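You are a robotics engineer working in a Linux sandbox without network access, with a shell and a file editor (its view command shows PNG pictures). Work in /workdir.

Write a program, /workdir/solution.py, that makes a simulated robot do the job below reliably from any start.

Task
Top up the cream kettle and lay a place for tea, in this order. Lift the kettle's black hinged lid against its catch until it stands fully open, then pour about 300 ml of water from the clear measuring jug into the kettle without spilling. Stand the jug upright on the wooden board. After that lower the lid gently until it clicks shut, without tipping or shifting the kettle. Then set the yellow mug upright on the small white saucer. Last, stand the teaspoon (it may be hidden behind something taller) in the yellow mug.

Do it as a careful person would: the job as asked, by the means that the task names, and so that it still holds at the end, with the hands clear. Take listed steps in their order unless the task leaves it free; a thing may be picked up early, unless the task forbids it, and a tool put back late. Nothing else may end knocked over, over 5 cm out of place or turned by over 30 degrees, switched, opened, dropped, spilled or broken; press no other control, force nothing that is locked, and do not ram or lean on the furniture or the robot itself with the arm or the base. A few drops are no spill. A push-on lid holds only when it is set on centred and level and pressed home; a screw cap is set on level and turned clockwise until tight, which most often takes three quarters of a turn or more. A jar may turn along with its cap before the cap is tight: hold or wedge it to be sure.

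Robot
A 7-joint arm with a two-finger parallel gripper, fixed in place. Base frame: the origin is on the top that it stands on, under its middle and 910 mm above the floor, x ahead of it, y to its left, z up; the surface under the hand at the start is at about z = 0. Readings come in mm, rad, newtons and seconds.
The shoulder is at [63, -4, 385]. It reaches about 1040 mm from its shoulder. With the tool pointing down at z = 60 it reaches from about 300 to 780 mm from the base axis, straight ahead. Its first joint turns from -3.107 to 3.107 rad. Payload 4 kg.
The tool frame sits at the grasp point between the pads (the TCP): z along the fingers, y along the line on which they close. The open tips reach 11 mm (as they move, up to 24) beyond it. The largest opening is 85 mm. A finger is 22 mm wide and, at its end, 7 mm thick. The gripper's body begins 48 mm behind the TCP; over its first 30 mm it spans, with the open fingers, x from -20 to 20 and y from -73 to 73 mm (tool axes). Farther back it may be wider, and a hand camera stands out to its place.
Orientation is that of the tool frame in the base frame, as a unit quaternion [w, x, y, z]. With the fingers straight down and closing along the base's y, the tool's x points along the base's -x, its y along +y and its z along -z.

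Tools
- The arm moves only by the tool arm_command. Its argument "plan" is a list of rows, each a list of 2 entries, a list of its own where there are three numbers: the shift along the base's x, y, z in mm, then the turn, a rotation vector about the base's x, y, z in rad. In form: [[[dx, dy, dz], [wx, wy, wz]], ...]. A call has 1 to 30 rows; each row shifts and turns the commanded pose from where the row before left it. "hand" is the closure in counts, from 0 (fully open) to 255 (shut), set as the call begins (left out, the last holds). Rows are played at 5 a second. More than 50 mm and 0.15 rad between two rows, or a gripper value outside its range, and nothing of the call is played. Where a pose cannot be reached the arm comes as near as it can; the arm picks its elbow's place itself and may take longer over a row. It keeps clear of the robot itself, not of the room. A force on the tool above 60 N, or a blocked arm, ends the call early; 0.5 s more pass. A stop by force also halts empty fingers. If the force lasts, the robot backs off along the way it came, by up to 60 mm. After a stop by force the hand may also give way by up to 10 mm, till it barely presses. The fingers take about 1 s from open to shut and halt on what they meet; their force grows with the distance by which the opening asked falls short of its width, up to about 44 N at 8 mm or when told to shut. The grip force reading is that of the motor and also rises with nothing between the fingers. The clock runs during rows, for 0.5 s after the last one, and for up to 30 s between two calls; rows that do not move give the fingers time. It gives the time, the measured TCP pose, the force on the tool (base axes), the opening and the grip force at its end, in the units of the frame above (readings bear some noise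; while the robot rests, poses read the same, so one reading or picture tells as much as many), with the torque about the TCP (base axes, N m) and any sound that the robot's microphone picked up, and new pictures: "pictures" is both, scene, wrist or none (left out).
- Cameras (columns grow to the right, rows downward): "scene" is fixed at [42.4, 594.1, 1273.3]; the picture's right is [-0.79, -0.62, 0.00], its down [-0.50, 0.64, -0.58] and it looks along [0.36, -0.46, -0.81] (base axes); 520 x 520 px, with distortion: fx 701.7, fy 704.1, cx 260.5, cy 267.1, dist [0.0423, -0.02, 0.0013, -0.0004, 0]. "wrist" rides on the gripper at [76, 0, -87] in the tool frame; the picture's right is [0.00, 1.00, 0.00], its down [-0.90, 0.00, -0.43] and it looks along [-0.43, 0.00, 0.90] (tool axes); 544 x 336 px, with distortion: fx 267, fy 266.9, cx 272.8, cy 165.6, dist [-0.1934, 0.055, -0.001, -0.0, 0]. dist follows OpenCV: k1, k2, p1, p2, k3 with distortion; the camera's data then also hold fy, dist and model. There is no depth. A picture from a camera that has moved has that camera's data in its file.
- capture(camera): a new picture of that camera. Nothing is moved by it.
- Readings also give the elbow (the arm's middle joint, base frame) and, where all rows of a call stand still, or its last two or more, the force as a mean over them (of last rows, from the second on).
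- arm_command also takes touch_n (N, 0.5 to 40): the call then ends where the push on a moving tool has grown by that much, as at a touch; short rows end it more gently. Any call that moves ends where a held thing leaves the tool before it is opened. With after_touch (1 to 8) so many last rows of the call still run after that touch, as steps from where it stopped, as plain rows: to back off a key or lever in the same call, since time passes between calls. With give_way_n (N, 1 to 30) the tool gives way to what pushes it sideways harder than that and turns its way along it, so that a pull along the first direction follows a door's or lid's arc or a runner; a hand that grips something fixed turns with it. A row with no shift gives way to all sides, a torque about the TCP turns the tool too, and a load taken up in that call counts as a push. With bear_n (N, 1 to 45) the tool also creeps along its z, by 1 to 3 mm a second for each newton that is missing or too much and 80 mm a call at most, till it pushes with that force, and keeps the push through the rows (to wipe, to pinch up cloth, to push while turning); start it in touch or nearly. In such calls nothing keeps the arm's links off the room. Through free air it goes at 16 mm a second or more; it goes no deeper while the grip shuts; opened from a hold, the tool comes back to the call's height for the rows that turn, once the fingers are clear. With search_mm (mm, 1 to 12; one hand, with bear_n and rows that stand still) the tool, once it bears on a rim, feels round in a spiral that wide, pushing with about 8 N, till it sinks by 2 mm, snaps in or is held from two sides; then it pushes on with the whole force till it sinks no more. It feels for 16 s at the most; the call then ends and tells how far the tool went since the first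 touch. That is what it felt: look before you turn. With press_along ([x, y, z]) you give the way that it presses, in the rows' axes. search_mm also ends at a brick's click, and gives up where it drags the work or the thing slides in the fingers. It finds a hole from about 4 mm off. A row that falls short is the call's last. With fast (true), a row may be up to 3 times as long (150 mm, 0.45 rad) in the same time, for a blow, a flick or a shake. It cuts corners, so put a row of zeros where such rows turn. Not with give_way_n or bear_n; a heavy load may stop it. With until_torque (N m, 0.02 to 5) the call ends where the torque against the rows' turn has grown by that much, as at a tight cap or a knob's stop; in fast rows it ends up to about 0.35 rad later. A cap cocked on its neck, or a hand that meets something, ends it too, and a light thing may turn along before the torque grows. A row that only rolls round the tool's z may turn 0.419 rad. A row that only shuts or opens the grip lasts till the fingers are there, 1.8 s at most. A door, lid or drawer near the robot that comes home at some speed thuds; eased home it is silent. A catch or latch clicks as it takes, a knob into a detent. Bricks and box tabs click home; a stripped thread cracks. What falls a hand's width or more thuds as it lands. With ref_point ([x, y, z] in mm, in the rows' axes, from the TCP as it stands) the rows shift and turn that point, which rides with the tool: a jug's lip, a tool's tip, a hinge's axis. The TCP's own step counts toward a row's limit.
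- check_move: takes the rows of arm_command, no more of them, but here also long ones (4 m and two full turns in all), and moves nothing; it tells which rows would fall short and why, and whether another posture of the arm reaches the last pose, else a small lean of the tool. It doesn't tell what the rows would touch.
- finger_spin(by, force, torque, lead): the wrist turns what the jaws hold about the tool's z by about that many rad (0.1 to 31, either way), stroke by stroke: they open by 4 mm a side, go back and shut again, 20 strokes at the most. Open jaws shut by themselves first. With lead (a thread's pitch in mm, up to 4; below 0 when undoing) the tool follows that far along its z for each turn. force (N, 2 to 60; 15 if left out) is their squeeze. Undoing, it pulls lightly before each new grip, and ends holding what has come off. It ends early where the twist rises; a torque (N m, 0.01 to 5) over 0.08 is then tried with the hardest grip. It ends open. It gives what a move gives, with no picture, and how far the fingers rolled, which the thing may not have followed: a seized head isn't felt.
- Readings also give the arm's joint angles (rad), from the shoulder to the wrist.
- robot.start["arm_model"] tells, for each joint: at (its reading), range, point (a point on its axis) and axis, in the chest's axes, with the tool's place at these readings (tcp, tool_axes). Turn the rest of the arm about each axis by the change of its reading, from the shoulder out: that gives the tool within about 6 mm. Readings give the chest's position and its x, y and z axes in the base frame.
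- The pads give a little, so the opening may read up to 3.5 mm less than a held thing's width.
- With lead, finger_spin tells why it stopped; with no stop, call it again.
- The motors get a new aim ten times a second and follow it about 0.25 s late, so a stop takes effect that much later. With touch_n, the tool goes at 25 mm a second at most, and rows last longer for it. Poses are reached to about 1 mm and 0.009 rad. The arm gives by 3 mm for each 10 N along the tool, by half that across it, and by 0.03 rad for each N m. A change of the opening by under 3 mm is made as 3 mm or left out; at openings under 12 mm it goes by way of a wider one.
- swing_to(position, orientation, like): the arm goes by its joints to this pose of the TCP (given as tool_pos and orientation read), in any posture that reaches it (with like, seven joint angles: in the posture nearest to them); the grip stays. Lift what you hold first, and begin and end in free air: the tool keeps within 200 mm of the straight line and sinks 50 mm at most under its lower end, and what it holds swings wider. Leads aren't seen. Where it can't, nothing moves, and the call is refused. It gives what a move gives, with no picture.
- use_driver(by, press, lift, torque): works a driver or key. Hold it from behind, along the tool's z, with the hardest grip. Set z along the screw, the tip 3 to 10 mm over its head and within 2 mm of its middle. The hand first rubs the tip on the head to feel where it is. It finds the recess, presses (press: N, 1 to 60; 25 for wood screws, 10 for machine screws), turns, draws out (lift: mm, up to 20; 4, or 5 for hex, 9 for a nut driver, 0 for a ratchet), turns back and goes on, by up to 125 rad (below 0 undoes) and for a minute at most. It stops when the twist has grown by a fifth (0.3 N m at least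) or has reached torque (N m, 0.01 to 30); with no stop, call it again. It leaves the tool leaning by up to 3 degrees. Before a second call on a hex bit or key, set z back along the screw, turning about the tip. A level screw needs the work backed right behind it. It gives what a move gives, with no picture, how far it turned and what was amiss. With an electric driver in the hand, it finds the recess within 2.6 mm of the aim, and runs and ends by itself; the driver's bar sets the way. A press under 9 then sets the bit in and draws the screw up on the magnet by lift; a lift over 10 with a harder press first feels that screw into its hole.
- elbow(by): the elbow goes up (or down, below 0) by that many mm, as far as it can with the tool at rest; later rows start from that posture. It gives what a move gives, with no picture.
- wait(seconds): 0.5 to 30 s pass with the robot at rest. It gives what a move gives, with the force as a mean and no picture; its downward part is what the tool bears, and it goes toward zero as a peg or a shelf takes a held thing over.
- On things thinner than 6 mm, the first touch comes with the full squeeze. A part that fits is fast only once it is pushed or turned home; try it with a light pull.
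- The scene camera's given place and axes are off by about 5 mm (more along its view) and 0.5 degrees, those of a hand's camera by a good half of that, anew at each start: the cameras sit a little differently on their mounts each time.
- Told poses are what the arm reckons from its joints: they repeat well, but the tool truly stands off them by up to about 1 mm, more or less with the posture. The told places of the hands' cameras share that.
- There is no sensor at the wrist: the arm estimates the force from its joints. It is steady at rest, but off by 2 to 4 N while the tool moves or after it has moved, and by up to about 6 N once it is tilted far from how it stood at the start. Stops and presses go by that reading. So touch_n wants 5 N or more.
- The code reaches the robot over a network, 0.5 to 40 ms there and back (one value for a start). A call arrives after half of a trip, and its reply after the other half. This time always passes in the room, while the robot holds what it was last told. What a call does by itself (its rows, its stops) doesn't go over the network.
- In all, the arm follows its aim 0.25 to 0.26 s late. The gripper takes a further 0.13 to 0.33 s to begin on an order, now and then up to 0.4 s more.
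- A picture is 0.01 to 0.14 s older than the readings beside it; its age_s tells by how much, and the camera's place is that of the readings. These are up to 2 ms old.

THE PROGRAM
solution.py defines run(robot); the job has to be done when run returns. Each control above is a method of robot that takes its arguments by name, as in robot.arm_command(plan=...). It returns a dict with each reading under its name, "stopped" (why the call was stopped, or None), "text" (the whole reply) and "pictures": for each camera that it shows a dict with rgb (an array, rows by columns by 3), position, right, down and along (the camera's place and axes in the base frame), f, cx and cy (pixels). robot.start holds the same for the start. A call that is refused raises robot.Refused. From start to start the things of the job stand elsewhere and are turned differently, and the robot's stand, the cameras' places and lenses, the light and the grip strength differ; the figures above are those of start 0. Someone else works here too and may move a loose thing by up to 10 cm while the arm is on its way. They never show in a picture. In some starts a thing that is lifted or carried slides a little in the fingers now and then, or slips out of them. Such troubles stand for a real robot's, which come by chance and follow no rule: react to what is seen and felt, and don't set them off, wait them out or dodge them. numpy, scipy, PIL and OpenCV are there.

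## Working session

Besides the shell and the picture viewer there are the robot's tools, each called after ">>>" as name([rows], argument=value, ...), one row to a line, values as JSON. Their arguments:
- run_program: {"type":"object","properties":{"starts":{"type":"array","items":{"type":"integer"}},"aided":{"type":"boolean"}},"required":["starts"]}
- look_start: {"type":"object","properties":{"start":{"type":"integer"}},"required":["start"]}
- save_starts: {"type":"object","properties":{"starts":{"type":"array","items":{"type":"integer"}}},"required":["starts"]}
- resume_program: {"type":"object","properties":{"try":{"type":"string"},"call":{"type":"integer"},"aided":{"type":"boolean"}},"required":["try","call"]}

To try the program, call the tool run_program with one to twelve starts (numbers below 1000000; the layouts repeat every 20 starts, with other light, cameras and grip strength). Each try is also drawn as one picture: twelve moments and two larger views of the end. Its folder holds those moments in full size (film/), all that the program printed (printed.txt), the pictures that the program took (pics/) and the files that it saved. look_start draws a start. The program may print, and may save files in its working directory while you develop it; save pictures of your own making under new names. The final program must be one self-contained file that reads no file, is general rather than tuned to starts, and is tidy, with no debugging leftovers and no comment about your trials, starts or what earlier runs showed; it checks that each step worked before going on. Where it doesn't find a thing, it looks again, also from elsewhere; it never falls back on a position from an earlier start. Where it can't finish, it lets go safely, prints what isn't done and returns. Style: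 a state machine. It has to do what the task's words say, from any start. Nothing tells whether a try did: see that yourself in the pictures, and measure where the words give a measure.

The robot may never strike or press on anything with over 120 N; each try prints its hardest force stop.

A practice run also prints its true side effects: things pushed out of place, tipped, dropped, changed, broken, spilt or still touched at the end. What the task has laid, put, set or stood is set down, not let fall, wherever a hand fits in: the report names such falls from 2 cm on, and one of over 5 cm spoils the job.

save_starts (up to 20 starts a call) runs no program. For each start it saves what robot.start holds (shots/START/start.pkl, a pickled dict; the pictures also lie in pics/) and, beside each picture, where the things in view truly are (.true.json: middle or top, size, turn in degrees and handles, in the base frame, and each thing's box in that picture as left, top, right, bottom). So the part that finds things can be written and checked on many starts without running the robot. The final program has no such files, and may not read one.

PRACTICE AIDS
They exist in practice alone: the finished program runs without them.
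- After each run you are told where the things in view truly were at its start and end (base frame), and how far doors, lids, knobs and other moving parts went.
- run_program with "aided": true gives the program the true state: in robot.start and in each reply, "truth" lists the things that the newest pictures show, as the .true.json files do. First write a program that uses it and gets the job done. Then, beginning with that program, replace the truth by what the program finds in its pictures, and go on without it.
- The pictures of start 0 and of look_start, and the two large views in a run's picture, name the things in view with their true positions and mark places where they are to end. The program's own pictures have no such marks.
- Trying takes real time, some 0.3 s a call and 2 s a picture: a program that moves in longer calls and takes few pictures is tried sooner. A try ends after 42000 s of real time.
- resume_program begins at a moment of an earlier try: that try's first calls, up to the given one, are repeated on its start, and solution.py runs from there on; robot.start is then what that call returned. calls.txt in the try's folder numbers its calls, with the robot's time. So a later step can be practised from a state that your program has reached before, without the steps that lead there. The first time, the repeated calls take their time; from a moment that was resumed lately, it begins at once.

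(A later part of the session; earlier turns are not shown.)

```bash
cd /workdir && cat src/35_sight.py src/36_shapes.py
```

```text
# ---------------------------------------------------------------- seeing

class Outline:
    """Edges in space, as probes: each a point, a point along the edge and a point outside it.

    The shade tells how the inside of an edge differs from its outside. The edge of a thin rod
    shows beside its probe, by the rod's radius.
    """

    def __init__(self, probes, shades, beside=0.0):
        self.probes = np.asarray(probes, float)
        self.shades, self.beside = np.broadcast_to(shades, len(probes)), np.broadcast_to(beside, len(probes))

    def __add__(self, other):
        return Outline(np.r_[self.probes, other.probes], np.r_[self.shades, other.shades], np.r_[self.beside, other.beside])

    def at(self, pose):
        return Outline(apply(pose, self.probes), self.shades, self.beside)

    def mirrored(self):
        return self + self.at(np.diag([1.0, -1, 1, 1]))


DARKER, LIGHTER, WARMER, BLUER = range(4)
OPPOSITE = {DARKER: LIGHTER, WARMER: BLUER}
CELL = 3.0


def edge(corners, shade, count, up=Z):
    """An edge through the corners; seen from where up points, its inside is on the left."""
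    corners = np.asarray(corners, float)
    way = np.r_[0, np.cumsum(np.linalg.norm(np.diff(corners, axis=0), axis=1))]
    marks = (np.arange(count)[:, None] + [0.25, 0.5, 0.75]) * way[-1] / count
    points = np.stack([np.interp(marks, way, axis) for axis in corners.T], -1)
    point, along = points[:, 1], unit(points[:, 2] - points[:, 0])
    return Outline(np.stack([point, point + along, point + np.cross(along, up)], 1), shade)


def ring(radius, z, first=0, last=360):
    """Corners of a level circle, or of its arc between two angles in degrees."""
    angles = deg(np.linspace(first, last, 97))
    return np.c_[radius * np.cos(angles), radius * np.sin(angles), np.full(97, z)]


def silhouette(points, eye, shade, count):
    """The edge of a convex solid as an eye sees it."""
    rays, up = points - eye, unit(eye - points.mean(0))
    across = unit(np.cross([0.1, 0.2, 1], up))
    flat = (rays / -(rays @ up)[:, None]) @ np.c_[across, np.cross(up, across)]
    hull = cv2.convexHull(flat.astype(np.float32), returnPoints=False)[:, 0]
    return edge(points[np.r_[hull, hull[0]]], shade, count, up)


def nudge(change):
    """The pose for a shift (mm) and a small turn (degrees), six numbers."""
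    return shift(change[:3]) @ turn(deg(change[3:6]), 1)


class View:
    """A picture of the hand's camera, with the part that the gripper hides left out."""

    def __init__(self, picture, width):
        self.picture = picture
        self.told = shift(picture["position"])
        self.told[:3, :3] = Rotation.from_matrix(np.c_[picture["right"], picture["down"], picture["along"]]).as_matrix()
        self.width = width
        logs = np.log(picture["rgb"].astype(np.float32) + 12)
        light = cv2.GaussianBlur(logs.mean(2), (0, 0), 0.6)
        warm = cv2.GaussianBlur(logs[..., 0] - logs[..., 2], (0, 0), 0.8)
        self.fields = np.array([-light, light, warm, -warm])
        self.camera = self.tool = self.clear = None

    def seat(self, mount, correction):
        """Place the camera by its mount on the hand and the correction to that, and mask the gripper."""
        self.camera, self.tool = self.told @ correction, self.told @ np.linalg.inv(mount)
        self.clear = np.zeros(self.fields.shape[1:], np.uint8)
        self.clear[3:-3, 3:-3] = 1
        inner, tip = self.width / 2 - 1.5, tip_reach(self.width) + 1.5
        pad = [(x, inner + y, tip + z) for x in (-12, 12) for y, z in ((0, 0), (10, 0), (16, -18), (18, -41), (0, -41))]
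        links = [(x, inner + y, tip + z) for x in (-15, 19.5) for y, z in ((1, -47), (23, -47), (59, -82), (1, -82))]
        palm = [(x, y, -58) for x in (0, 30) for y in (0, 24)]
        for part, side in itertools.product((pad, links, palm), (1, -1)):
            self.hide(apply(self.tool, np.multiply(part, [1, side, 1])))
        return self

    def eye(self, place):
        """Where the camera is in the frame of a thing."""
        return apply(np.linalg.inv(place), self.camera[:3, 3])

    def hide(self, points):
        cv2.fillConvexPoly(self.clear, cv2.convexHull(self.project(points).astype(np.int32)), 0)

    def project(self, points):
        picture, (k1, k2, p1, p2, k3) = self.picture, self.picture["dist"]
        local = (points - self.camera[:3, 3]) @ self.camera[:3, :3]
        x, y = np.moveaxis(np.clip(local[..., :2] / np.maximum(local[..., 2:], 1e-3), -3, 3), -1, 0)
        r = x * x + y * y
        bend = 1 + r * (k1 + r * (k2 + r * k3))
        return np.stack([picture["f"] * (x * bend + 2 * p1 * x * y + p2 * (r + 2 * x * x)) + picture["cx"],
                         picture["fy"] * (y * bend + p1 * (r + 2 * y * y) + 2 * p2 * x * y) + picture["cy"]], -1)

    def shows(self, pixels):
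        return ndimage.map_coordinates(self.clear, np.moveaxis(pixels, -1, 0)[::-1], order=0) > 0

    def edges(self, outline, reach):
        """For each probe: its pixel and outward normal, how far off the best edge lies, and its contrast."""
        pixel, along, outside = np.moveaxis(self.project(outline.probes), 1, 0)
        normal = unit((along - pixel)[:, ::-1] * [1, -1] + 1e-9)
        normal *= np.where(np.sum(normal * (outside - pixel), 1) < 0, -1, 1)[:, None]
        steps = np.arange(-reach - 1.25, reach + 1.3, 0.25)
        scale = self.picture["f"] / np.linalg.norm(outline.probes[:, 0] - self.camera[:3, 3], axis=1)
        beside = np.sign(outline.beside) * np.hypot(outline.beside * scale, 1)
        spots = pixel[:, None] + (beside[:, None] + steps)[..., None] * normal[:, None]
        sideways = normal[:, None, ::-1] * [1, -1]
        layer = np.repeat(outline.shades[:, None], len(steps), 1)
        profile = sum(ndimage.map_coordinates(self.fields, [layer, *np.moveaxis(spots + k * sideways, -1, 0)[::-1]],
                                              order=1, mode="nearest") for k in (-1, 0, 1)) / 3
        drop = ndimage.gaussian_filter1d(profile[:, :-8] - profile[:, 8:], 1.5, axis=1, mode="nearest")
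        steps, row = steps[4:-4], np.arange(len(pixel))
        peaks = np.where((drop[:, 1:-1] > drop[:, :-2]) & (drop[:, 1:-1] >= drop[:, 2:]), drop[:, 1:-1], 0)
        best = np.argmax(peaks * np.exp(-(steps[1:-1] / reach) ** 2), 1)
        before, peak, after = (drop[row, best + k] for k in range(3))
        offset = steps[best + 1] + 0.125 * np.clip((after - before) / (2 * peak - before - after + 1e-9), -1, 1)
        contrast = np.where(self.shows(pixel), np.maximum(peaks[row, best], 0), np.nan)
        return pixel, normal, offset, contrast


def fit(view, shape, spread, reaches=(8, 5, 3, 2, 2), faint=0.04):
    """Lay an outline on the picture's edges. shape gives it for some numbers, which may stray by spread from zero.

    Gives the numbers and the share of the visible probes that then lie on an edge.
    """
    spread = np.asarray(spread, float)
    numbers = np.zeros(len(spread))
    for reach in reaches:
        pixel, normal, offset, contrast = view.edges(shape(numbers), reach)
        slopes = np.array([np.sum((view.project(shape(numbers + step).probes[:, 0]) - pixel) * normal, 1) / 0.01
                           for step in np.diag(0.01 * spread)]).T
        trust = np.nan_to_num(contrast ** 2 / (contrast ** 2 + faint ** 2))
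        change = np.zeros(len(spread))
        for slack in np.geomspace(reach, 0.5, 5):
            weight = trust / (1 + ((offset - slopes @ change) / slack) ** 2) ** 2
            change = np.linalg.solve((slopes.T * weight) @ slopes + np.eye(len(spread)),
                                     (slopes.T * weight) @ offset - numbers / spread)
        numbers = numbers + change * spread
    return numbers, agreement(view, shape(numbers), faint)


def best_of(fits):
    """Of some pairs of a result and its share of edges, the one with the greatest share."""
    return max(fits, key=lambda found: found[1])


def agreement(view, outline, faint):
    """The share of the outline's visible probes that lie on an edge of the picture."""
    pixel, _, offset, contrast = view.edges(outline, 3)
    slack = 1 + 0.7 * np.linalg.norm(view.project(outline.probes[:, 2]) - pixel, axis=1)
    return np.sum((np.abs(offset) < slack) & (contrast > faint)) / max(np.isfinite(contrast).sum(), 0.5 * len(pixel))


def slopes_over(views, ground, shade, faint):
    """How clearly, and which way, the shade falls off over a level grid of points, as the mean of the views."""
    total, seen = np.zeros((2, *ground.shape[:2]), np.float32), np.zeros(ground.shape[:2], np.float32)
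    for view in views:
        pixels = view.project(ground).astype(np.float32)
        blur = 0.5 * CELL * view.picture["f"] / max(view.camera[2, 3] - ground[0, 0, 2], 100)
        field = cv2.remap(cv2.GaussianBlur(view.fields[shade], (0, 0), blur), pixels, None, cv2.INTER_LINEAR)
        clear = cv2.erode(cv2.remap(view.clear, pixels, None, cv2.INTER_NEAREST), np.ones((3, 3)))
        slope = 2 * np.array(np.gradient(field)[::-1])
        total -= clear * slope / np.sqrt(cv2.dilate(np.sum(slope ** 2, 0), np.ones((5, 5))) + faint ** 2)
        seen += clear
    return total / (seen + 0.1 * len(views))


def search(views, thing, centre, span):
    """The likeliest poses of a thing within span of centre, best first.

    A pose scores well only where each of the thing's parts has its edges in the pictures.
    """
    border = int(max(np.abs(part.probes[..., :2]).max() for part in thing.parts) * 1.5 / CELL)
    size = 2 * int(span / CELL) + 1
    marks = (np.arange(size + 2 * border) - border - size // 2) * CELL
    ground = np.stack(np.meshgrid(centre[0] + marks, centre[1] + marks, centre[2:3]), -1)[:, :, 0]
    slopes = [{shade: slopes_over(views, ground + part.probes[:, 0, 2].mean() * Z, shade, thing.faint)
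               for shade in set(part.shades)} for part in thing.parts]
    best, yaws = np.zeros((size, size), np.float32), np.zeros((size, size))
    for yaw in deg(np.arange(0, thing.period, thing.yaw_step)):
        score = 1
        for part, maps in zip(thing.parts, slopes):
            own = np.zeros((size, size), np.float32)
            for (point, _, outside), shade in zip(apply(turn(Z, yaw), part.probes), part.shades):
                i, j = np.round(point[1::-1] / CELL).astype(int) + border
                for slope, share in zip(maps[shade], outside - point):
                    own = cv2.scaleAdd(slope[i:i + size, j:j + size], share / len(part.shades), own)
            score = score * np.maximum(own, 0.02)
        yaws[score > best] = yaw
        best = np.maximum(best, score)
    best = best ** (1 / len(thing.parts))
    peaks = np.argwhere((best == ndimage.maximum_filter(best, int(80 / CELL))) & (best > 0.08))
    peaks = sorted(peaks.tolist(), key=lambda peak: -best[tuple(peak)])[:3]
    return [shift(ground[i + border, j + border]) @ turn(Z, yaws[i, j]) for i, j in peaks]


# The edges of the open fingers' pads in the tool frame, by which the camera's place on the hand is checked.
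PADS = (edge([(7, 42.5, 10.6), (-8, 42.5, 10.6)], DARKER, 8, -Y)
        + edge([(-10.7, 42.5, 8), (-10.7, 42.5, -24)], DARKER, 12, -Y)
        + edge([(10.8, 43.9, -24), (10.8, 43.9, 8)], LIGHTER, 12, -X)
        + edge([(10.8, 49.1, 0), (10.8, 49.1, -24)], LIGHTER, 10, -X)
        + edge([(10.8, 48, -26.5), (10.8, 45, -26.5)], LIGHTER, 4, -X)).mirrored()


@dataclass
class Thing:
    """How a thing looks and how much room it takes, in its own frame."""
    outline: Callable       # its exact edges as they show to an eye
    parts: list             # its parts' edges as they look from afar
    faint: float            # the contrast below which such an edge counts for little
    posts: list             # upright posts that cover it
    middle: tuple           # where to look at it,
    distance: float         # from how far
    tilt: float = 0         # and how many degrees off the vertical
    sure: float = 0.7       # the share of its edges that has to be seen
    yaw_step: float = 10    # degrees between the turns that are tried
    period: float = 360     # degrees after which it looks the same
    lie: np.ndarray = None  # if it has fallen over, how its upright frame lies in this one

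    def laid_on(self, view, guess):
        """The place near the guess where its edges fit the view best, and the share of them that is seen there."""
        outline = self.outline(view.eye(guess))

        def moved(change):
            return guess @ stand(*change[:2], deg(change[2]))
        numbers, share = fit(view, lambda change: outline.at(moved(change)), [5, 5, 8], faint=min(self.faint / 2, 0.05))
        return moved(numbers), share


def level(corners, z):
    return [(x, y, z) for x, y in corners]


def lid_turn(angle):
    return turn(Y, angle, LID_PIVOT)


def dark_line(corners, count, half_width):
    middle = edge(corners, DARKER, count).probes
    out = half_width * (middle[:, 2:] - middle[:, :1])
    return Outline(middle + out, DARKER) + Outline(middle - out, LIGHTER)


def rod(corners, shade, count, radius, up=Z):
    middle = edge(corners, shade, count, up).probes
    return Outline(middle, shade, radius) + Outline(middle, OPPOSITE[shade], -radius)


LID = edge(ring(59, 196, 15, 133), DARKER, 24).mirrored()
KETTLE_HANDLE = edge(level([(114, 10.8), (70, 10.8)], 183), DARKER, 12).mirrored()
KETTLE_SPOUT = edge(level([(-47, 32), (-60, 19), (-72, 8)], 196), DARKER, 5).mirrored()
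KETTLE_OPENING = edge(ring(55, 196, 35, 130) + 0.8 * X, DARKER, 16).mirrored()
OPEN_SPOUT = edge(level([(-47, 28), (-60, 17), (-72, 8)], 196), DARKER, 5).mirrored()
JUG_ROUND = ring(58.6, 144, 0, 125)
JUG_SPOUT = [(-40, 42.3, 144), (-49.5, 31.4, 143.6), (-59, 19.5, 144.6), (-65.6, 10, 146.1), (-68.7, 3.6, 147.1), (-69.4, 0, 147.3)]
BOARD_HALF = (edge(level([(129, -78), (129, 78)], BOARD_Z), WARMER, 10)
              + edge(level([(118, 89), (-118, 89)], BOARD_Z), WARMER, 14))
MUG_RIM = edge(ring(37.5, 95), BLUER, 32) + edge(ring(40, 93.5, 20, 340), WARMER, 24) + edge(ring(35.7, 95), DARKER, 16)
MUG_HANDLE = edge(level([(70, 6.6), (46, 7.2)], 74), WARMER, 6).mirrored()
MUG_EAR = edge([(x, 0, z) for x, z in ((49, 85), (57, 85), (67, 81), (75.5, 70.5), (78.7, 57), (75, 43), (68, 31.5), (50, 14))],
               WARMER, 20, Y)
SAUCER_RIM = edge(ring(75, 18), LIGHTER, 64)
SPOON_HANDLE = edge([(20, 2.2, 13), (0, 2.5, 10), (-30, 3.3, 4.5), (-64, 4, 1.5)], DARKER, 14).mirrored()
SPOON_BOWL = [edge(ring(1, 13, first, last) * [22.5, 13.8, 1] + [46.5, 0, 0], DARKER, 4).mirrored()
              for first, last in ((0, 50), (50, 120), (120, 160))]

LID_SOLID = np.concatenate([np.maximum(ring(radius, z), [-38.4, -99, 0]) for radius, z in
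                            ((52.6, 193), (58.3, 198.2), (57.6, 201), (45, 204.7), (20, 206.5))])
JUG_RIM = (rod(JUG_ROUND, DARKER, 22, 0.85) + rod(JUG_SPOUT, DARKER, 14, 0.85)).mirrored()


def open_kettle_edges(eye):
    """The raised lid hides the opening from behind, and the handle from the front."""
    outline = silhouette(apply(lid_turn(LID_OPEN), LID_SOLID), eye, DARKER, 48)
    if eye[0] < 62 + 0.5 * abs(eye[1]):
        outline += KETTLE_OPENING + OPEN_SPOUT
    if eye[0] > -30:
        outline += rod([(114, 0, 182), (84, 0, 182)], DARKER, 6, 10.5)
    return outline


def near_side(eye, radius, z):
    """The part of a ring on the mug's wall that faces the eye."""
    bearing, half = np.degrees([np.arctan2(eye[1], eye[0]), np.arccos(39 / max(np.hypot(*eye[:2]), 45))])
    return ring(radius, z, bearing - half, bearing + half)


def mug_edges(eye):
    """From aside, the mug's yellow shows only on the wall that faces the eye."""
    if np.hypot(*eye[:2]) < 60:
        return MUG_RIM + MUG_HANDLE
    bearing, foot, top = np.degrees(np.arctan2(eye[1], eye[0])), near_side(eye, 35.8, 3.4), near_side(eye, 39.4, 88)
    return (edge(ring(37.5, 95, bearing - 100, bearing + 100), BLUER, 32) + edge([top[0], *foot, top[-1]], WARMER, 40, unit(eye))
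            + rod([(56, 0, 79), (65, 0, 76), (72, 0, 65), (72, 0, 50)], WARMER, 5, 6.5, Y))


def fallen_mug(side):
    """The mug lying on its wall, with x toward its mouth and its handle on the left (side 1) or on the right (-1)."""
    lie = shift([-47.5, 0, 39]) @ turn(X, side * deg(63)) @ turn(Y, np.pi / 2)

    def outline(eye):
        eye = apply(np.linalg.inv(lie), eye)
        foot, top = near_side(eye, 35.6, 0.5), near_side(eye, 37.5, 93)
        return (edge([*foot, *top[::-1], foot[0]], WARMER, 48, unit(eye - 47 * Z)) + MUG_EAR).at(lie)
    body = edge(level([(47, 37), (-47, 37), (-47, -37), (47, -37), (47, 37)], 45), WARMER, 32)
    return Thing(outline, [body, MUG_EAR.at(lie)], 0.25, [(20, 0, 42, 78), (-20, 0, 42, 78), (5, 50 * side, 24, 26)],
                 (0, 0, 39), 260, sure=0.65, yaw_step=6, lie=lie)


KETTLE_POSTS = [(0, 0, 60, 198), (0, 0, 78, 90), (-62, 0, 18, 197), (85, 0, 12, 190), (105, 0, 12, 190),
                (128, 0, 12, 170), (55, -97, 22, 30)]

THINGS = {
    "kettle": Thing(lambda eye: LID + KETTLE_HANDLE + KETTLE_SPOUT, [LID + KETTLE_SPOUT, KETTLE_HANDLE], 0.3,
                    KETTLE_POSTS + [(-13, 0, 13, 227)], (30, 0, 197), 260, yaw_step=5),
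    "jug": Thing(lambda eye: JUG_RIM,
                 [dark_line(JUG_ROUND[10:], 12, 3).mirrored(), dark_line(JUG_SPOUT[2:], 4, 3).mirrored()], 0.06,
                 [(0, 0, 60, 146), (-58, 0, 14, 146), (88, 0, 14, 140)], (10, 0, 100), 280, tilt=30, yaw_step=5),
    "board": Thing(lambda eye: BOARD_HALF + BOARD_HALF.at(HALF_TURN), [BOARD_HALF, BOARD_HALF.at(HALF_TURN)], 0.2,
                   [(x, y, 36, BOARD_Z) for x in (-100, -50, 0, 50, 100) for y in (-60, 0, 60)],
                   (0, 0, BOARD_Z), 340, sure=0.6, yaw_step=3, period=180),
    "mug": Thing(mug_edges, [edge(ring(34.5, 95), BLUER, 24), edge(ring(42, 75), WARMER, 24), MUG_HANDLE],
                 0.25, [(0, 0, 40, 95), (62, 0, 16, 85)], (10, 0, 70), 260, sure=0.6),
    "saucer": Thing(lambda eye: SAUCER_RIM, [SAUCER_RIM], 0.04, [(0, 0, 75, 19)], (0, 0, 10), 300, period=1),
    "spoon": Thing(lambda eye: sum(SPOON_BOWL, SPOON_HANDLE), [SPOON_HANDLE] + SPOON_BOWL, 0.2,
                   [(x, 0, 22, 14) for x in (-50, -15, 20, 50)], (0, 0, 5), 310, sure=0.65, yaw_step=4),
}
OPEN_KETTLE = Thing(open_kettle_edges, [KETTLE_OPENING, OPEN_SPOUT], 0.3,
                    KETTLE_POSTS + [(57, y, 14, 304) for y in (-45, -22, 0, 22, 45)] + [(72, 0, 15, 290)],
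                    (-10, 0, 197), 330, sure=0.6, yaw_step=5)
FALLEN = {"mug": [fallen_mug(1), fallen_mug(-1)]}


def water_line(z, eye):
    """The far edge of the water's surface in the jug."""
    radius, away = 46.2 + 0.081 * z, np.degrees(np.arctan2(-eye[1], -eye[0]))
    return (edge(ring(radius, z, away - 95, away + 95), DARKER, 32)
            + edge(ring(radius + 0.8, z, away - 95, away + 95), BLUER, 32))
```

```bash
cd /workdir && cat src/40_eyes.py src/50_moves.py
```

```text
# Spots on the counter to look at, as (bearing in degrees, distance, degrees off the vertical).
SURVEY = [(-25, 780, 10), (10, 780, 10), (45, 780, 10), (35, 400, 0), (-15, 400, 0)]
WIDER_SURVEY = [(-42, 600, 0), (-30, 850, 20), (-8, 900, 20), (28, 850, 20), (65, 650, 0), (70, 350, 0), (10, 550, 0)]
WITHIN_REACH = 1000
LENIENCE = 0.12  # fewer edges are asked for where a thing is expected and seen from aside


class Eyes:
    """Finds the things with the hand's camera and keeps track of where they stand."""

    def __init__(self, motion):
        self.motion, self.arm = motion, motion.arm
        self.places, self.rivals, self.fallen, self.keep_out = {}, {}, {}, []
        self.lid = 0.0
        self.first = View(motion.reading["pictures"]["wrist"], motion.width)
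        self.mount, self.correction = np.linalg.inv(motion.pose) @ self.first.told, np.eye(4)

    def thing(self, name):
        """A thing in the form that it has at present."""
        return OPEN_KETTLE if name == "kettle" and self.lid > LID_OPEN / 2 else self.fallen.get(name, THINGS[name])

    def righted(self, name, grip):
        """A grip on a thing that may have fallen over, in the frame that the thing has when it is upright."""
        return np.linalg.inv(self.fallen[name].lie) @ grip if name in self.fallen else grip

    def posts(self, *without):
        return self.keep_out + [(*apply(place, [x, y, 0])[:2], radius, place[2, 3] + height)
                                for name, place in self.places.items() if name not in without
                                for x, y, radius, height in self.thing(name).posts]

    def fence_off(self):
        """Keep the arm away from the sink's side of the board, where bottles and the tap stand."""
        board, jug = (self.arm.bearing(self.places[name][:3, 3]) for name in ("board", "jug"))
        bearings = board + np.sign(board - jug) * deg([37, 62, 85])
        self.keep_out = [(*(self.arm.foot + distance * np.array([np.cos(bearing), np.sin(bearing)])), 70, height)
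                         for bearing, height in zip(bearings, (200, 430, 430)) for distance in (270, 380, 490)]

    def support(self, name, place):
        """The height of what a thing stands on at this place."""
        for under, height, half_size in (("board", BOARD_Z, (130, 90)), ("saucer", SAUCER_Z, (25, 25))):
            if name not in ("board", "saucer") and under in self.places:
                if np.all(np.abs(apply(np.linalg.inv(self.places[under]), place[:3, 3])[:2]) < half_size):
                    return height
        return 0

    def snap(self):
        picture = self.motion.robot.capture(camera="wrist")["pictures"]["wrist"]
        return View(picture, self.motion.width).seat(self.mount, self.correction)

    def view_from(self, attitudes, aims, target, distance, onward=()):
        """Take a picture with the hand in one of the attitudes, and the target in line with one of the camera's aims."""
        options = [dict(path=[shift(target - apply(attitude @ self.mount, farther * distance * aim)) @ attitude],
                        cost=cost + 8 * (farther - 1))
                   for (attitude, cost), aim, farther in itertools.product(attitudes, aims, (1, 1.2, 1.45, 1.75, 2.1))]
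        posts = self.posts()
        self.motion.reach(self.arm.ranked(options, posts + [CLUTTER], self.motion.balls), posts, onward)
        return self.snap()

    def look(self, target, distance, tilt):
        """Take a picture of a point from so far away, and so many degrees off the vertical."""
        home = self.arm.bearing(target) + np.pi
        attitudes = [(pinch(target, home + deg(side), deg(25.5 + tilt + more), 0, 0), abs(side) / 60 + abs(more) / 10)
                     for side, more in itertools.product((0, 30, -30, 60, -60), (0, 12, -12, 24, -24))]
        return self.view_from(attitudes, [Z], target, distance)

    def peek(self, target, distance, onward):
        """Take a picture of a point past what the hand holds, which stays as upright as it is."""
        load = self.motion.load[:, :3]
        aside = np.copysign(1, -load[:, 1].mean())
        aims = unit(np.array([(0, -0.36, 1), (0.4 * aside, -0.2, 1), (0.6 * aside, -0.05, 1)]))
        attitudes = [(turn(Z, deg(side)) @ self.motion.pose, abs(side) / 180) for side in range(-180, 180, 20)]
        view = self.view_from(attitudes, aims, target, distance, onward)
        view.hide(apply(view.tool, load))
        return view

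    def survey(self, spots):
        return [self.look(apply(turn(Z, deg(bearing)), distance * X), 600, tilt) for bearing, distance, tilt in spots]

    def calibrate(self, views):
        """Find how the camera really sits on the hand, from where the open fingers show in the pictures."""
        mean = copy.copy(views[0])
        mean.fields = np.mean([view.fields for view in views], 0)
        mean.camera, mean.clear = np.eye(4), np.ones(mean.fields.shape[1:], np.uint8)

        def refined(rough):
            numbers, share = fit(mean, lambda change: PADS.at(np.linalg.inv(self.mount @ rough @ nudge(change))),
                                 [3, 3, 5, 0.3, 0.3, 0.3], (10, 6, 4, 2, 2), 0.1)
            return rough @ nudge(numbers), share
        self.correction = best_of(refined(shift(offset)) for offset in itertools.product(range(-8, 9, 4), repeat=3))[0]
        for view in views:
            view.seat(self.mount, self.correction)

    def candidates(self, name, views):
        found = search(views, self.thing(name), (600, 100, 0), 700)
        return [place for place in found if np.hypot(*place[:2, 3]) < WITHIN_REACH]

    def take_stock(self):
        views = [self.first] + self.survey(SURVEY)
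        self.calibrate(views)
        self.rivals = {name: self.candidates(name, views) for name in THINGS}
        self.places = {name: found.pop(0) for name, found in self.rivals.items() if found}

    def guesses(self, name):
        """Places where a thing may be: where it was, what else looked like it, and what new surveys show."""
        if name in self.places:
            yield self.places[name]
        yield from self.rivals.pop(name, [])
        for spots in (SURVEY, WIDER_SURVEY):
            yield from self.candidates(name, self.survey(spots))

    def fitted(self, name, thing, view, guess):
        """The place close to the guess where a form of a thing fits the view best, and the share of its edges seen there."""
        starts = [stand(*guess[:2, 3], yaw_of(guess) + twist, self.support(name, guess)) for twist in deg([0, 7, -7])]
        return best_of(thing.laid_on(view, start) for start in starts)

    def match(self, name, view, guesses, lenience=0.0):
        """The thing's exact place in the view if it stands close to one of the guesses, else None."""
        thing, best, most = self.thing(name), None, self.thing(name).sure - lenience
        for guess in guesses:
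            place, share = self.fitted(name, thing, view, guess)
            if share > most:
                best, most = place, share + 0.05
        return best

    def spot(self, name, view, guess):
        """The thing's exact place if the view shows it anywhere around the guess, upright or else fallen over."""
        self.fallen.pop(name, None)
        best, most = self.match(name, view, [guess] + search([view], self.thing(name), guess[:3, 3], 150)), 0
        for form in FALLEN.get(name, []) if best is None else []:
            for start in search([view], form, guess[:3, 3], 200):
                place, share = self.fitted(name, form, view, start)
                if share > max(most, form.sure):
                    best, most, self.fallen[name] = place, share, form
        return best

    def locate(self, name):
        """Look at a thing from close by and note its place; gives the view."""
        for guess in self.guesses(name):
            for farther, tilt in ((1, 0), (1, 0), (1.5, 12)):
                thing = self.thing(name)
                view = self.look(apply(guess, thing.middle), farther * thing.distance, thing.tilt + tilt)
                place = self.spot(name, view, guess)
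                if place is not None and gap(place, guess) < 40:
                    self.places[name] = place
                    return view
                guess = guess if place is None else place
        raise Trouble(f"the {name} was not found")

    def recheck(self, name, onward):
        """With the hand full, look whether a thing has been moved. It has if two pictures agree on a new place."""
        thing, guess = self.thing(name), self.places[name]
        for farther in (1, 1.15, 1.4):
            try:
                view = self.peek(apply(guess, thing.middle), farther * thing.distance, onward)
            except NoWay:
                return
            guesses = [self.places[name], guess] + search([view], thing, self.places[name][:3, 3], 120)
            place = self.match(name, view, guesses, LENIENCE)
            if place is None:
                continue
            if gap(place, self.places[name]) < 8:
                return
            if gap(place, guess) < 8:
                self.places[name] = place
                return
            guess = place

    def confirm(self, name, view):
        """Whether the view shows a thing at its place. That is refined where both agree on how the thing is turned."""
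        known = self.places[name]
        place = self.match(name, view, [known], LENIENCE)
        if place is None or gap(place, known) > 12:
            return False
        if np.linalg.norm(rotation_between(known, place)) < deg(3):
            self.places[name] = between(known, place, 2)[0]
        return True

    def gone(self, name):
        """Whether a thing has left its place, as seen when the fingers have almost reached it and may hide much of it."""
        view, place = self.snap(), self.places[name]
        in_sight = view.shows(view.project(apply(place, self.thing(name).outline(view.eye(place)).probes[:, 0])))
        return in_sight.mean() > 0.4 and self.match(name, view, [place], 2.5 * LENIENCE) is None

    def lid_angle(self, view):
        """How far the lid stands open, as the view shows it."""
        kettle = self.places["kettle"]

        def refined(rough):
            lid = silhouette(LID_SOLID, view.eye(kettle @ lid_turn(rough)), DARKER, 48)

            def outline(change):
                return (lid.at(lid_turn(rough + deg(change[0]))) + KETTLE_HANDLE).at(kettle @ stand(*change[1:3], deg(change[3])))
            numbers, share = fit(view, outline, [4, 0.4 + 2.6 * np.cos(rough), 1.5, 0.8], (16, 10, 5, 3, 2), 0.1)
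            return rough + deg(numbers[0]), share
        return best_of(map(refined, np.linspace(0, LID_OPEN, 11)))[0]

    def water_ml(self, view):
        """How much water the standing jug holds, from the height of its surface in the view; 0 if none shows."""
        def line(z):
            return water_line(z, view.eye(self.places["jug"])).at(self.places["jug"])

        def share(z):
            _, _, offset, contrast = view.edges(line(z), 2)
            return np.mean((contrast > 0.04) & (np.abs(offset) < 1))
        rough = max(range(8, 90), key=share)
        z = rough + fit(view, lambda change: line(rough + change[0]), [5], (3, 2, 2))[0][0]
        return np.interp(z, list(JUG_HOLDS), list(JUG_HOLDS.values())) if share(z) > 0.5 else 0

    def spoon_in_mug(self, view):
        """Whether, in a view from above, the spoon's handle dims the mug's rim and its bowl breaks up the mug's floor."""
        def sampled(field, radii, z):
            pixels = view.project(apply(self.places["mug"], [ring(radius, z) for radius in radii]))
            return ndimage.map_coordinates(field, np.moveaxis(pixels, -1, 0)[::-1], order=1)
        rim = sampled(view.fields[LIGHTER], np.arange(35, 39, 0.5), 95).max(0)
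        floor = sampled(ndimage.gaussian_gradient_magnitude(view.fields[LIGHTER], 0.8), np.arange(3, 27, 1.5), MUG_FLOOR_Z)
        return (ndimage.median_filter(rim, 17, mode="wrap") - rim).max() + np.percentile(floor, 95) > 0.25

    def grip_on(self, name, grip):
        """How the hand holds a thing now (the tool's pose in the thing's frame), given how it held it before.

        Where it does not show at once, it is looked for where it may have slid or swung between the pads.
        """
        view = self.snap()
        pads, down = shift([0, 0, 10]), unit(-view.tool[2, :3] * [1, 0, 1])

        def sitting(slide, swing):
            guess = np.linalg.inv(pads) @ shift(slide * down) @ np.linalg.inv(grip)
            outline = THINGS[name].outline(view.eye(view.tool @ pads @ turn(Y, deg(swing)) @ guess))

            def slid(change):
                return pads @ turn(Y, deg(swing)) @ nudge(change) @ guess
            numbers, share = fit(view, lambda change: outline.at(view.tool @ slid(change)),
                                 [4, 0.6, 4, 4, 4, 4], (24, 24, 12, 8, 5, 3, 3), 0.1)
            return np.linalg.inv(slid(numbers)), share
        best, most = sitting(0, 0)
        if most > 0.5:
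            return best
        fits = [sitting(*slip) for slip in itertools.product((0, 10, 20, 30), range(-45, 46, 15))]
        return best_of([(grip, max(0.62, most + 0.3)), *fits])[0]


# ---------------------------------------------------------------- ways to handle the things
# A move is a dict with the tool's grip in the held thing's frame, and its own path in the frame of a standing thing.


@dataclass
class Jaws:
    """The openings of the fingers for a grip."""
    wide: float     # on the way in and out
    tight: float    # as asked for when they close
    least: float    # between these two while they hold the thing
    most: float


KNOB_JAWS = Jaws(50, 0, 20, 27)
JUG_JAWS = Jaws(21, 0, 5, 15)
JUG_PUSH_JAWS = Jaws(45, 0, 15, 26)
MUG_JAWS = Jaws(85, 69, 73, 81)  # fingers that went on closing would flick a slipping mug aside
SPOON_JAWS = Jaws(22, 0, 1.5, 10)

CARRY_HEIGHT = 210
JUG_GRIPS = list(itertools.product((90, -90), (55, 60, 65)))
MUG_LEANS = (25, 35, 45, 55, 65)
FALLEN_MUG_LEANS = (20, 30, 40)
SPOON_LEANS = (25, 35, 45)


def taking(grip, lift=CARRY_HEIGHT, **notes):
    return dict(notes, grip=grip, own=[backed(grip, 100), backed(grip, 50), grip, raised(grip, lift / 2), raised(grip, lift)])


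def setting(grip, goal, drop=CARRY_HEIGHT, **notes):
    down = goal @ grip
    return dict(notes, goal=goal, own=[raised(down, drop), raised(down, drop / 2), down, backed(down, 50), backed(down, 100)])


def lid_moves(first, last):
    """Pinches of the knob that take the lid from one angle to another, with the hand never below the knob."""
    moves = []
    for bearing, (lean, flip) in itertools.product(range(0, 360, 20), ((15, 0), (30, 0), (45, 0), (15, 1), (30, 1))):
        pinched = pinch(KNOB, deg(bearing), deg(lean), flip, tip_reach(KNOB_WIDTH) - min(8, 12 - lean / 7.5))
        arc = [lid_turn(angle) @ pinched for angle in np.linspace(first, last, 9)]
        own = [backed(arc[0], 100), backed(arc[0], 50), *arc, backed(arc[-1], 50), backed(arc[-1], 100)]
        hand = np.array([apply(pose, HAND_BALLS[:, :3]) for pose in own])
        if (lid_turn(LID_OPEN) @ pinched)[2, 2] < 0.2 and room(hand, HAND_BALLS[:, 3], KETTLE_POSTS).min() > 12:
            moves.append(dict(grip=arc[0], own=own, cost=flip + (lean > 30)))
    return moves


def knob_way(angle):
    """The direction in which the knob moves as the lid opens."""
    return unit(np.cross(Y, apply(lid_turn(angle), KNOB) - LID_PIVOT))


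def jug_grip(side, lean):
    """A pinch of the handle from one side, with one finger through it, so that the jug cannot swing."""
    return pinch([96, 0, 80], deg(side), deg(lean), 0, 10 - 0.6 * (lean - 55))


def jug_pushes():
    """Pinches of the handle from above, by which the jug can be turned where it stands."""
    return [pinch([94, 0, 110], 0, deg(lean), flip, 5) for lean, flip in
            ((0, 0), (0, 1), (20, 0), (20, 1), (-20, 0), (-20, 1), (45, 0))]


def pouring(bearing, tilt):
    """The jug's pose in the kettle's frame: its lip over the opening, as low as its body allows."""
    height = np.interp(tilt, deg([0, 30, 45, 55, 65]), [385, 320, 270, 240, 226])
    return turn(Z, bearing) @ shift([-15, 0, height]) @ HALF_TURN @ turn(Y, -tilt) @ shift(-JUG_LIP)


def pour_moves(grip):
    return [dict(bearing=bearing, cost=abs(bearing), own=[pouring(bearing, tilt) @ grip for tilt in deg(range(0, 91, 15))])
            for bearing in deg(range(-60, 61, 15))]


def jug_settings(grip):
    return [setting(grip, stand(x, y, yaw, BOARD_Z), cost=abs(x) / 50)
            for x, y in [(0, 0), *itertools.product((50, -50), (18, -18))] for yaw in deg(range(0, 360, 15))]


def tilt_keeping(ml):
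    """The tilt at which so much water stays in the jug."""
    return deg(np.interp(ml, list(JUG_KEEPS.values()), list(JUG_KEEPS)))


def mug_grip(bearing, lean):
    return pinch([0, 0, 78], deg(bearing), deg(lean), 0, 0)


def fallen_mug_grip(lean):
    """A pinch of the lying mug that leans toward its mouth, so that it slants down on the mug once that is upright."""
    return pinch([28, 0, 47], 0, deg(lean), 1, 0)


def fallen_mug_pushes():
    """Pinches round the middle of the lying mug, above its handle, by which it can be turned."""
    return [pinch([0, 0, 46], 0, deg(lean), flip, 0) for lean in (0, 20, -20) for flip in (0, 1)]


def mug_settings(grip):
    return [setting(grip, stand(0, 0, yaw, SAUCER_Z)) for yaw in deg(range(0, 360, 15))]


def spoon_grip(lean, flip=0):
    """A pinch of the handle with the fingers' lowest corner just above the counter."""
    return pinch([-20 + 6 * np.sign(lean), 0, 1 + 11 * abs(np.sin(deg(lean)))], np.pi, deg(lean), flip, tip_reach(SPOON_WIDTH))


def spoon_pushes():
    """Pinches by which the spoon can be turned; those at its arched neck lean sideways, to reach farther."""
    neck = np.array([8, 0, 7.5])
    return ([spoon_grip(lean, flip) for lean in (-45, -30, -10, 10) for flip in (0, 1)]
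            + [turn(X, deg(roll), neck) @ pinch(neck, np.pi, 0, flip, tip_reach(SPOON_WIDTH))
               for roll in (20, -20) for flip in (0, 1)])


def spoon_settings(grip):
    """Ways to stand the spoon in the mug, upright or a little aslant, with the fingers clear of the rim."""
    lean = np.degrees(np.arctan2(grip[0, 2], -grip[2, 2]))
    return [setting(grip, turn(Z, deg(bearing)) @ shift([tip, 0, MUG_FLOOR_Z + 2]) @ turn(Y, deg(90 - slant)) @ shift(-SPOON_TIP),
                    cost=max(0, 45 - lean - slant) / 10)
            for bearing in range(0, 360, 15) for slant, tip in ((0, -10), (10, 5), (18, 17)) if lean + slant > 33]


# What is done at each thing with another in the hand.
USES = {"kettle": pour_moves, "board": jug_settings, "saucer": mug_settings, "mug": spoon_settings}


def cover(posts):
    """Balls that cover upright posts."""
    return np.array([(x + (radius - 12) * np.cos(angle), y + (radius - 12) * np.sin(angle), z, 13)
                     for x, y, radius, height in posts for z in np.linspace(12, height - 12, 1 + height // 60)
                     for angle in np.linspace(0, 2 * np.pi, 1 + radius // 7, endpoint=False)])


def hand_for(name):
    """Balls that cover the hand as it takes or leaves a thing."""
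    return OPEN_HAND if name == "mug" else HAND_BALLS


def load_of(thing, grip):
    """Balls in the tool frame that cover a held thing."""
    balls = cover(thing.posts)
    return np.c_[apply(np.linalg.inv(grip), balls[:, :3]), balls[:, 3]]
```

```bash
cd /workdir && cat src/60_job.py
```

```text
# ---------------------------------------------------------------- the job

STEPS = ["open the lid", "pour the water", "stand the jug on the board", "shut the lid",
         "set the mug on the saucer", "stand the spoon in the mug"]
MOST_VISITS = 8
POUR_SLACK_ML = 40
PRESSES = (10, 17, 25, 33, 42)  # newtons
YIELD = 0.2  # mm that the hand gives way for each newton


class Job:
    """The state machine. Each state is a method that gives the next state, or raises Trouble to be tried again."""

    def __init__(self, robot):
        self.motion = Motion(robot)
        self.arm, self.eyes = self.motion.arm, Eyes(self.motion)
        self.done = 0
        self.held = self.grip = self.origin = self.jaws = self.free_force = None
        self.water = self.water_to_keep = self.jug_home = None
        self.more_tilt = 0

    def run(self):
        state, visits = self.take_stock, Counter()
        while state and visits[state] < MOST_VISITS:
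            self.arm.doubt = 0.6 * visits[state]
            self.arm.reserve = TIGHT_RESERVE if self.held or visits[state] > 1 else AMPLE_RESERVE
            visits[state] += 1
            try:
                state = state()
            except Trouble as trouble:
                print(f"{state.__name__}: {trouble}")
                self.recover()
                if self.held and visits[state] % 2 == 0:
                    self.put_back()
        if state:
            self.give_up()

    # ------------------------------------------------------------ states

    def take_stock(self):
        self.eyes.take_stock()
        for name in ("board", "jug"):
            self.eyes.locate(name)
        self.eyes.fence_off()
        return self.open_lid

    def open_lid(self):
        self.eyes.locate("kettle")
        self.swing_lid(LID_OPEN, LID_OPEN + deg(1))
        self.done = 1
        return self.take_jug

    def take_jug(self):
        if self.held:
            return self.pour
        self.eyes.locate("kettle")
        self.water = self.eyes.water_ml(self.eyes.locate("jug"))
        if self.water_to_keep is None:
            if not self.water:
                raise Trouble("no water shows in the jug")
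            self.water_to_keep, self.jug_home = max(self.water - POUR_ML, 0), self.eyes.places["jug"]
        targets = ("kettle", "board") if self.more_to_pour() else ("board",)
        moves = self.worth(taking(grip, uses=[self.uses(name, "jug", grip) for name in targets])
                           for grip in itertools.starmap(jug_grip, JUG_GRIPS))
        options = self.leading_on("jug", self.rank("jug", moves))
        if not options:
            self.turn_round("jug", jug_pushes(), JUG_PUSH_JAWS, 2, moves)
            return self.take_jug
        self.lift("jug", options, JUG_JAWS)
        return self.pour

    def pour(self):
        if not self.held:
            return self.take_jug
        if not self.more_to_pour():
            return self.stand_jug
        bearing = self.bring("kettle", "board")["bearing"]
        first, last = tilt_keeping(self.water) - deg(6), min(tilt_keeping(self.water_to_keep) + self.more_tilt, deg(90))
        try:
            for tilt, pace in ((first, NEAR_PACE), (last - deg(3), POUR_PACE), (last, POUR_PACE)):
                self.tip(bearing, tilt, pace)
            self.motion.rest(3)
            self.water, self.done = self.water_to_keep, 2
        finally:
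            self.tip(bearing, deg(45), NEAR_PACE)
            self.tip(bearing, 0, NEAR_PACE)
        return self.stand_jug

    def stand_jug(self):
        if not self.held:
            return self.take_jug
        self.set_down("board")
        return self.check_jug

    def check_jug(self):
        self.water = self.eyes.water_ml(self.eyes.locate("jug"))
        self.eyes.locate("board")
        place = apply(np.linalg.inv(self.eyes.places["board"]), self.eyes.places["jug"][:3, 3])
        if self.more_to_pour():
            self.more_tilt += 0.7 * (tilt_keeping(self.water_to_keep) - tilt_keeping(self.water))
            return self.take_jug
        if np.any(np.abs(place[:2]) > (75, 35)):
            return self.take_jug
        self.done = 3
        return self.shut_lid

    def shut_lid(self):
        self.eyes.locate("kettle")
        self.swing_lid(0, min(self.eyes.lid, deg(7)))
        self.done = 4
        return self.take_mug

    def take_mug(self):
        if self.held:
            return self.set_mug
        self.eyes.locate("saucer")
        self.eyes.locate("mug")
        if "mug" in self.eyes.fallen:
            return self.take_fallen_mug
        uses = {lean: self.uses("saucer", "mug", mug_grip(0, lean)) for lean in MUG_LEANS}
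        moves = self.worth(taking(mug_grip(bearing, lean), uses=[uses[lean]], cost=abs(lean - 45) / 20)
                           for bearing in (*range(-54, 55, 12), *range(126, 235, 12)) for lean in MUG_LEANS)
        self.lift("mug", self.leading_on("mug", self.rank("mug", moves)), MUG_JAWS)
        return self.set_mug

    def take_fallen_mug(self):
        if self.held:
            return self.set_mug
        self.eyes.locate("mug")
        if "mug" not in self.eyes.fallen:
            return self.take_mug
        moves = self.worth(taking(grip, uses=[self.uses("saucer", "mug", self.eyes.righted("mug", grip))])
                           for grip in map(fallen_mug_grip, FALLEN_MUG_LEANS))
        options = self.leading_on("mug", self.rank("mug", moves))
        if not options:
            self.turn_round("mug", fallen_mug_pushes(), MUG_JAWS, 12, moves)
            return self.take_fallen_mug
        self.lift("mug", options, MUG_JAWS)
        return self.set_mug

    def set_mug(self):
        if not self.held:
            return self.take_mug
        self.set_down("saucer")
        return self.check_mug

    def check_mug(self):
        if not self.eyes.confirm("saucer", self.eyes.locate("mug")):
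            self.eyes.locate("saucer")
        if "mug" in self.eyes.fallen or gap(self.eyes.places["mug"], raised(self.eyes.places["saucer"], SAUCER_Z)) > 8:
            return self.take_mug
        self.done = 5
        return self.take_spoon

    def take_spoon(self):
        if self.held:
            return self.stand_spoon
        self.eyes.locate("spoon")
        moves = self.worth(taking(grip, uses=[self.uses("mug", "spoon", grip)]) for grip in map(spoon_grip, SPOON_LEANS))
        options = self.leading_on("spoon", self.rank("spoon", moves))
        if not options:
            self.turn_round("spoon", spoon_pushes(), SPOON_JAWS, 25, moves)
            return self.take_spoon
        self.lift("spoon", options, SPOON_JAWS)
        return self.stand_spoon

    def stand_spoon(self):
        if not self.held:
            return self.take_spoon
        self.set_down("mug", overshoot=0)
        return self.check_spoon

    def check_spoon(self):
        if not self.eyes.spoon_in_mug(self.eyes.locate("mug")):
            return self.take_spoon
        self.done = 6
        return None

    # ------------------------------------------------------------ planning

    def more_to_pour(self):
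        return self.water > self.water_to_keep + POUR_SLACK_ML

    def rank(self, name, moves, held=None):
        """The moves at a thing that the arm can make, best first, clear of all things but the one handled."""
        options = [dict(move, path=self.eyes.places[name] @ np.array(move["own"])) for move in moves]
        return self.arm.ranked(options, self.eyes.posts(held or name), hand_for(held or name))

    def uses(self, name, held, grip):
        """The ranked moves at a thing that can be made with another, held by this grip."""
        moves, balls = USES[name](grip), cover(THINGS[held].posts)
        if name == "board":
            place, posts = self.eyes.places[name], self.eyes.posts(name, held)
            moves = [move for move in moves if room(apply(place @ move["goal"], balls[:, :3]), balls[:, 3], posts) > 10]
        return self.rank(name, moves, held)

    def leading_on(self, name, options):
        """The best of the ranked takings after which the thing can be carried on to its uses, as a list of one or none."""
        posts = self.eyes.posts(name) + [CLUTTER]
        for option in self.motion.handiest(options)[:20]:
            balls = np.r_[HAND_BALLS, load_of(self.eyes.thing(name), option["grip"])]
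            if (self.motion.way_in(option, self.eyes.posts())
                    and any(self.motion.ways_to_carry(option["last"], option["uses"], posts, balls))):
                return [option]
        return []

    @staticmethod
    def worth(moves):
        """The takings that can be put to their uses, the cheaper the better the first use goes."""
        return [dict(move, cost=move.get("cost", 0) - move["uses"][0][0]["score"]) for move in moves if all(move["uses"])]

    # ------------------------------------------------------------ handling

    def grasp(self, name, options, jaws):
        """Close the fingers on a thing by the best of the options; gives that option."""
        option = self.motion.reach(options, self.eyes.posts())
        if not self.eyes.confirm(name, self.eyes.snap()):
            raise Trouble(f"the {name} is no longer where it was")
        place = self.eyes.places[name]
        self.jaws = jaws
        self.motion.open_to(jaws.wide)
        self.motion.go([place @ backed(option["grip"], 60)], NEAR_PACE, touch_n=12)
        if self.eyes.gone(name):
            raise Trouble(f"the {name} is gone from under the fingers")
        self.motion.go([place @ option["grip"]], NEAR_PACE, touch_n=12)
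        self.free_force = self.motion.force
        self.motion.open_to(jaws.tight)
        if not jaws.least < self.motion.width < jaws.most:
            raise Trouble(f"the fingers missed their grip on the {name}")
        return option

    def release(self):
        """Open the fingers and draw them back."""
        self.held = self.motion.load = None
        if self.jaws:
            self.motion.open_to(self.jaws.wide)
            self.motion.glide([backed(self.motion.pose, 100)], NEAR_PACE)
            self.jaws = None
        self.motion.open_to(85)

    def lift(self, name, options, jaws):
        option = self.grasp(name, options, jaws)
        self.held, self.grip, self.origin = name, self.eyes.righted(name, option["grip"]), self.eyes.places.pop(name)
        self.eyes.fallen.pop(name, None)
        self.motion.load = load_of(THINGS[name], self.grip)
        self.motion.go([raised(self.origin @ option["grip"], 12)], FINE_PACE)
        self.motion.go([raised(self.origin @ option["grip"], CARRY_HEIGHT)], NEAR_PACE)

    def check_grip(self):
        """Make sure that the fingers still hold their thing, and see how it sits in them now."""
        if self.motion.width < self.jaws.least:
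            raise Trouble(f"the {self.held} slipped out of the fingers")
        self.grip = self.eyes.grip_on(self.held, self.grip)
        self.motion.load = load_of(THINGS[self.held], self.grip)

    def hoist(self):
        """Raise the held thing till it clears the clutter."""
        lack = CARRY_HEIGHT - (apply(self.motion.pose, self.motion.load[:, :3])[:, 2] - self.motion.load[:, 3]).min()
        if lack > 8:
            self.motion.glide([raised(self.motion.pose, lack)], NEAR_PACE)

    def tip(self, bearing, tilt, pace):
        """Take the jug over the kettle from the tilt that it has to another."""
        self.check_grip()
        now = np.arccos(np.clip((self.motion.pose @ np.linalg.inv(self.grip))[2, 2], -1, 1))
        self.motion.go([self.eyes.places["kettle"] @ pouring(bearing, step) @ self.grip
                        for step in np.linspace(now, tilt, 2 + int(abs(tilt - now) / deg(5)))], pace)

    def bring(self, name, *later):
        """Carry the held thing to where its best use at another begins, with a look at that on the way; gives the move."""
        self.check_grip()
        self.hoist()
        stages = [self.uses(target, self.held, self.grip) for target in (name, *later)]
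        self.eyes.recheck(name, stages)
        return self.motion.reach(self.uses(name, self.held, self.grip), self.eyes.posts(), stages[1:])

    def set_down(self, name, overshoot=8):
        """Set the held thing down on or in another."""
        goal = self.bring(name)["goal"]
        self.check_grip()
        self.lower(self.eyes.places[name] @ goal, overshoot)

    def lower(self, goal, overshoot):
        self.motion.go([raised(goal @ self.grip, 12)], NEAR_PACE, touch_n=12)
        self.motion.glide([raised(goal @ self.grip, -overshoot)], TOUCH_PACE, touch_n=7)
        self.eyes.places[self.held] = goal
        self.release()

    def swing_lid(self, goal, last):
        """Lead the lid by its knob to the last angle, press it home if it is to shut, and see that it stays at the goal."""
        self.grasp("kettle", self.rank("kettle", lid_moves(self.eyes.lid, goal)), KNOB_JAWS)
        kettle = self.eyes.places["kettle"]
        angles = np.linspace(self.eyes.lid, last, 2 + int(abs(last - self.eyes.lid) / deg(10)))
        try:
            for now, then in zip(angles, angles[1:]):
                along, push = kettle[:3, :3] @ knob_way(now), self.motion.force - self.free_force
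                eased = np.linalg.inv(kettle) @ shift(YIELD * (push - along * (push @ along))) @ self.motion.pose
                self.motion.clicked = False
                self.motion.go([kettle @ lid_turn(share * (then - now)) @ eased for share in (0.5, 1)], FINE_PACE)
            if not goal:
                self.press_home(-kettle[:3, :3] @ knob_way(last / 2))
        finally:
            self.release()
            self.eyes.lid = self.eyes.lid_angle(self.eyes.snap())
        if abs(self.eyes.lid - goal) > deg(10 if goal or self.motion.clicked else 3):
            raise Trouble(f"the lid stands at {np.degrees(self.eyes.lid):.0f} degrees")
        self.eyes.lid = goal

    def press_home(self, way):
        """Press slowly along the way, harder each time, till a click is heard."""
        for force in PRESSES:
            if self.motion.clicked:
                return
            more = force + (self.motion.force - self.free_force) @ way
            self.motion.glide([shift(25 * way) @ self.motion.pose], TOUCH_PACE, touch_n=float(np.clip(more, 5, 40)))

    def free_ways(self, name):
        """Ways on which a thing can be shifted toward the middle of the work and turned, without meeting another."""
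        place, posts, balls = self.eyes.places[name], self.eyes.posts(name), cover(self.eyes.thing(name).posts)
        inland = [self.jug_home, *(self.eyes.places[other] for other in ("kettle", "board"))]
        steps = [np.zeros(3)] + [share * (toward - place)[:3, 3] * [1, 1, 0]
                                 for toward in inland for share in (0.15, 0.3, 0.5, 0.8)]
        for step, angle in itertools.product(steps, deg(range(-210, 211, 30))):
            way = [shift(share * step) @ place @ turn(Z, share * angle) for share in np.linspace(0, 1, 11)]
            if room(np.array([apply(pose, balls[:, :3]) for pose in way[1:]]), balls[:, 3], posts).min() > 12:
                yield way

    def turn_round(self, name, grips, jaws, lift, moves):
        """Shift and turn a thing on the counter till one of the moves can be made on it, or else draw it nearer."""
        place, posts, ways = self.eyes.places[name], self.eyes.posts(name), list(self.free_ways(name))

        def along(priced_ways):
            return self.arm.ranked([dict(grip=grip, way=way, cost=cost + (abs(grip[2, 1]) > 0.1), path=[
                place @ backed(grip, 100), *(pose @ grip for pose in way), way[-1] @ backed(grip, 100)])
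                for way, cost in priced_ways for grip in grips], posts, hand_for(name))
        ends = self.arm.ranked([dict(move, way=way, path=way[-1] @ np.array(move["own"]),
                                     cost=move["cost"] + gap(way[0], way[-1]) / 100) for way in ways for move in moves],
                               posts, hand_for(name))
        best_ends = {id(end["way"]): (end["way"], -end["score"]) for end in ends[::-1]}
        useful = (option for option in along(best_ends.values())[:20]
                  if self.leading_on(name, [end for end in ends if end["way"] is option["way"]]))
        far = [(way, np.hypot(*way[-1][:2, 3])) for way in ways]
        nearer = [(way, distance / 100) for way, distance in far if 500 < distance < np.hypot(*place[:2, 3]) - 60]
        option = self.grasp(name, list(itertools.islice(useful, 1)) or along(nearer), jaws)
        way = [pose @ np.linalg.inv(place) @ self.eyes.places[name] for pose in option["way"]]
        self.motion.go([raised(pose @ option["grip"], lift) for pose in way] + [way[-1] @ option["grip"]], DRAG_PACE)
        self.eyes.places[name] = way[-1]
        self.release()

    # ------------------------------------------------------------ trouble

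    def recover(self):
        """Get the hand up and clear, with its thing if it still has that."""
        self.motion.rest(1)
        if self.held and self.motion.width < self.jaws.least:
            under = self.motion.pose @ np.linalg.inv(self.grip)
            self.eyes.places[self.held] = stand(*under[:2, 3], yaw_of(under))
            self.held = None
        if self.held:
            self.hoist()
        else:
            self.release()

    def put_back(self):
        """Set the held thing down where it was taken from, or else right where it is."""
        back = dict(path=self.origin @ np.array(setting(self.grip, np.eye(4))["own"]))
        try:
            self.motion.reach(self.arm.ranked([back], self.eyes.posts()), self.eyes.posts())
            self.lower(self.origin, 8)
        except Trouble:
            self.motion.glide([raised(self.motion.pose, -self.motion.pose[2, 3])], FINE_PACE, touch_n=7)
            self.eyes.places[self.held] = self.motion.pose @ np.linalg.inv(self.grip)
            self.release()

    def give_up(self):
        if self.held:
            self.put_back()
        print("Not done:", ", ".join(STEPS[self.done:]))


def run(robot):
    Job(robot).run()
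```

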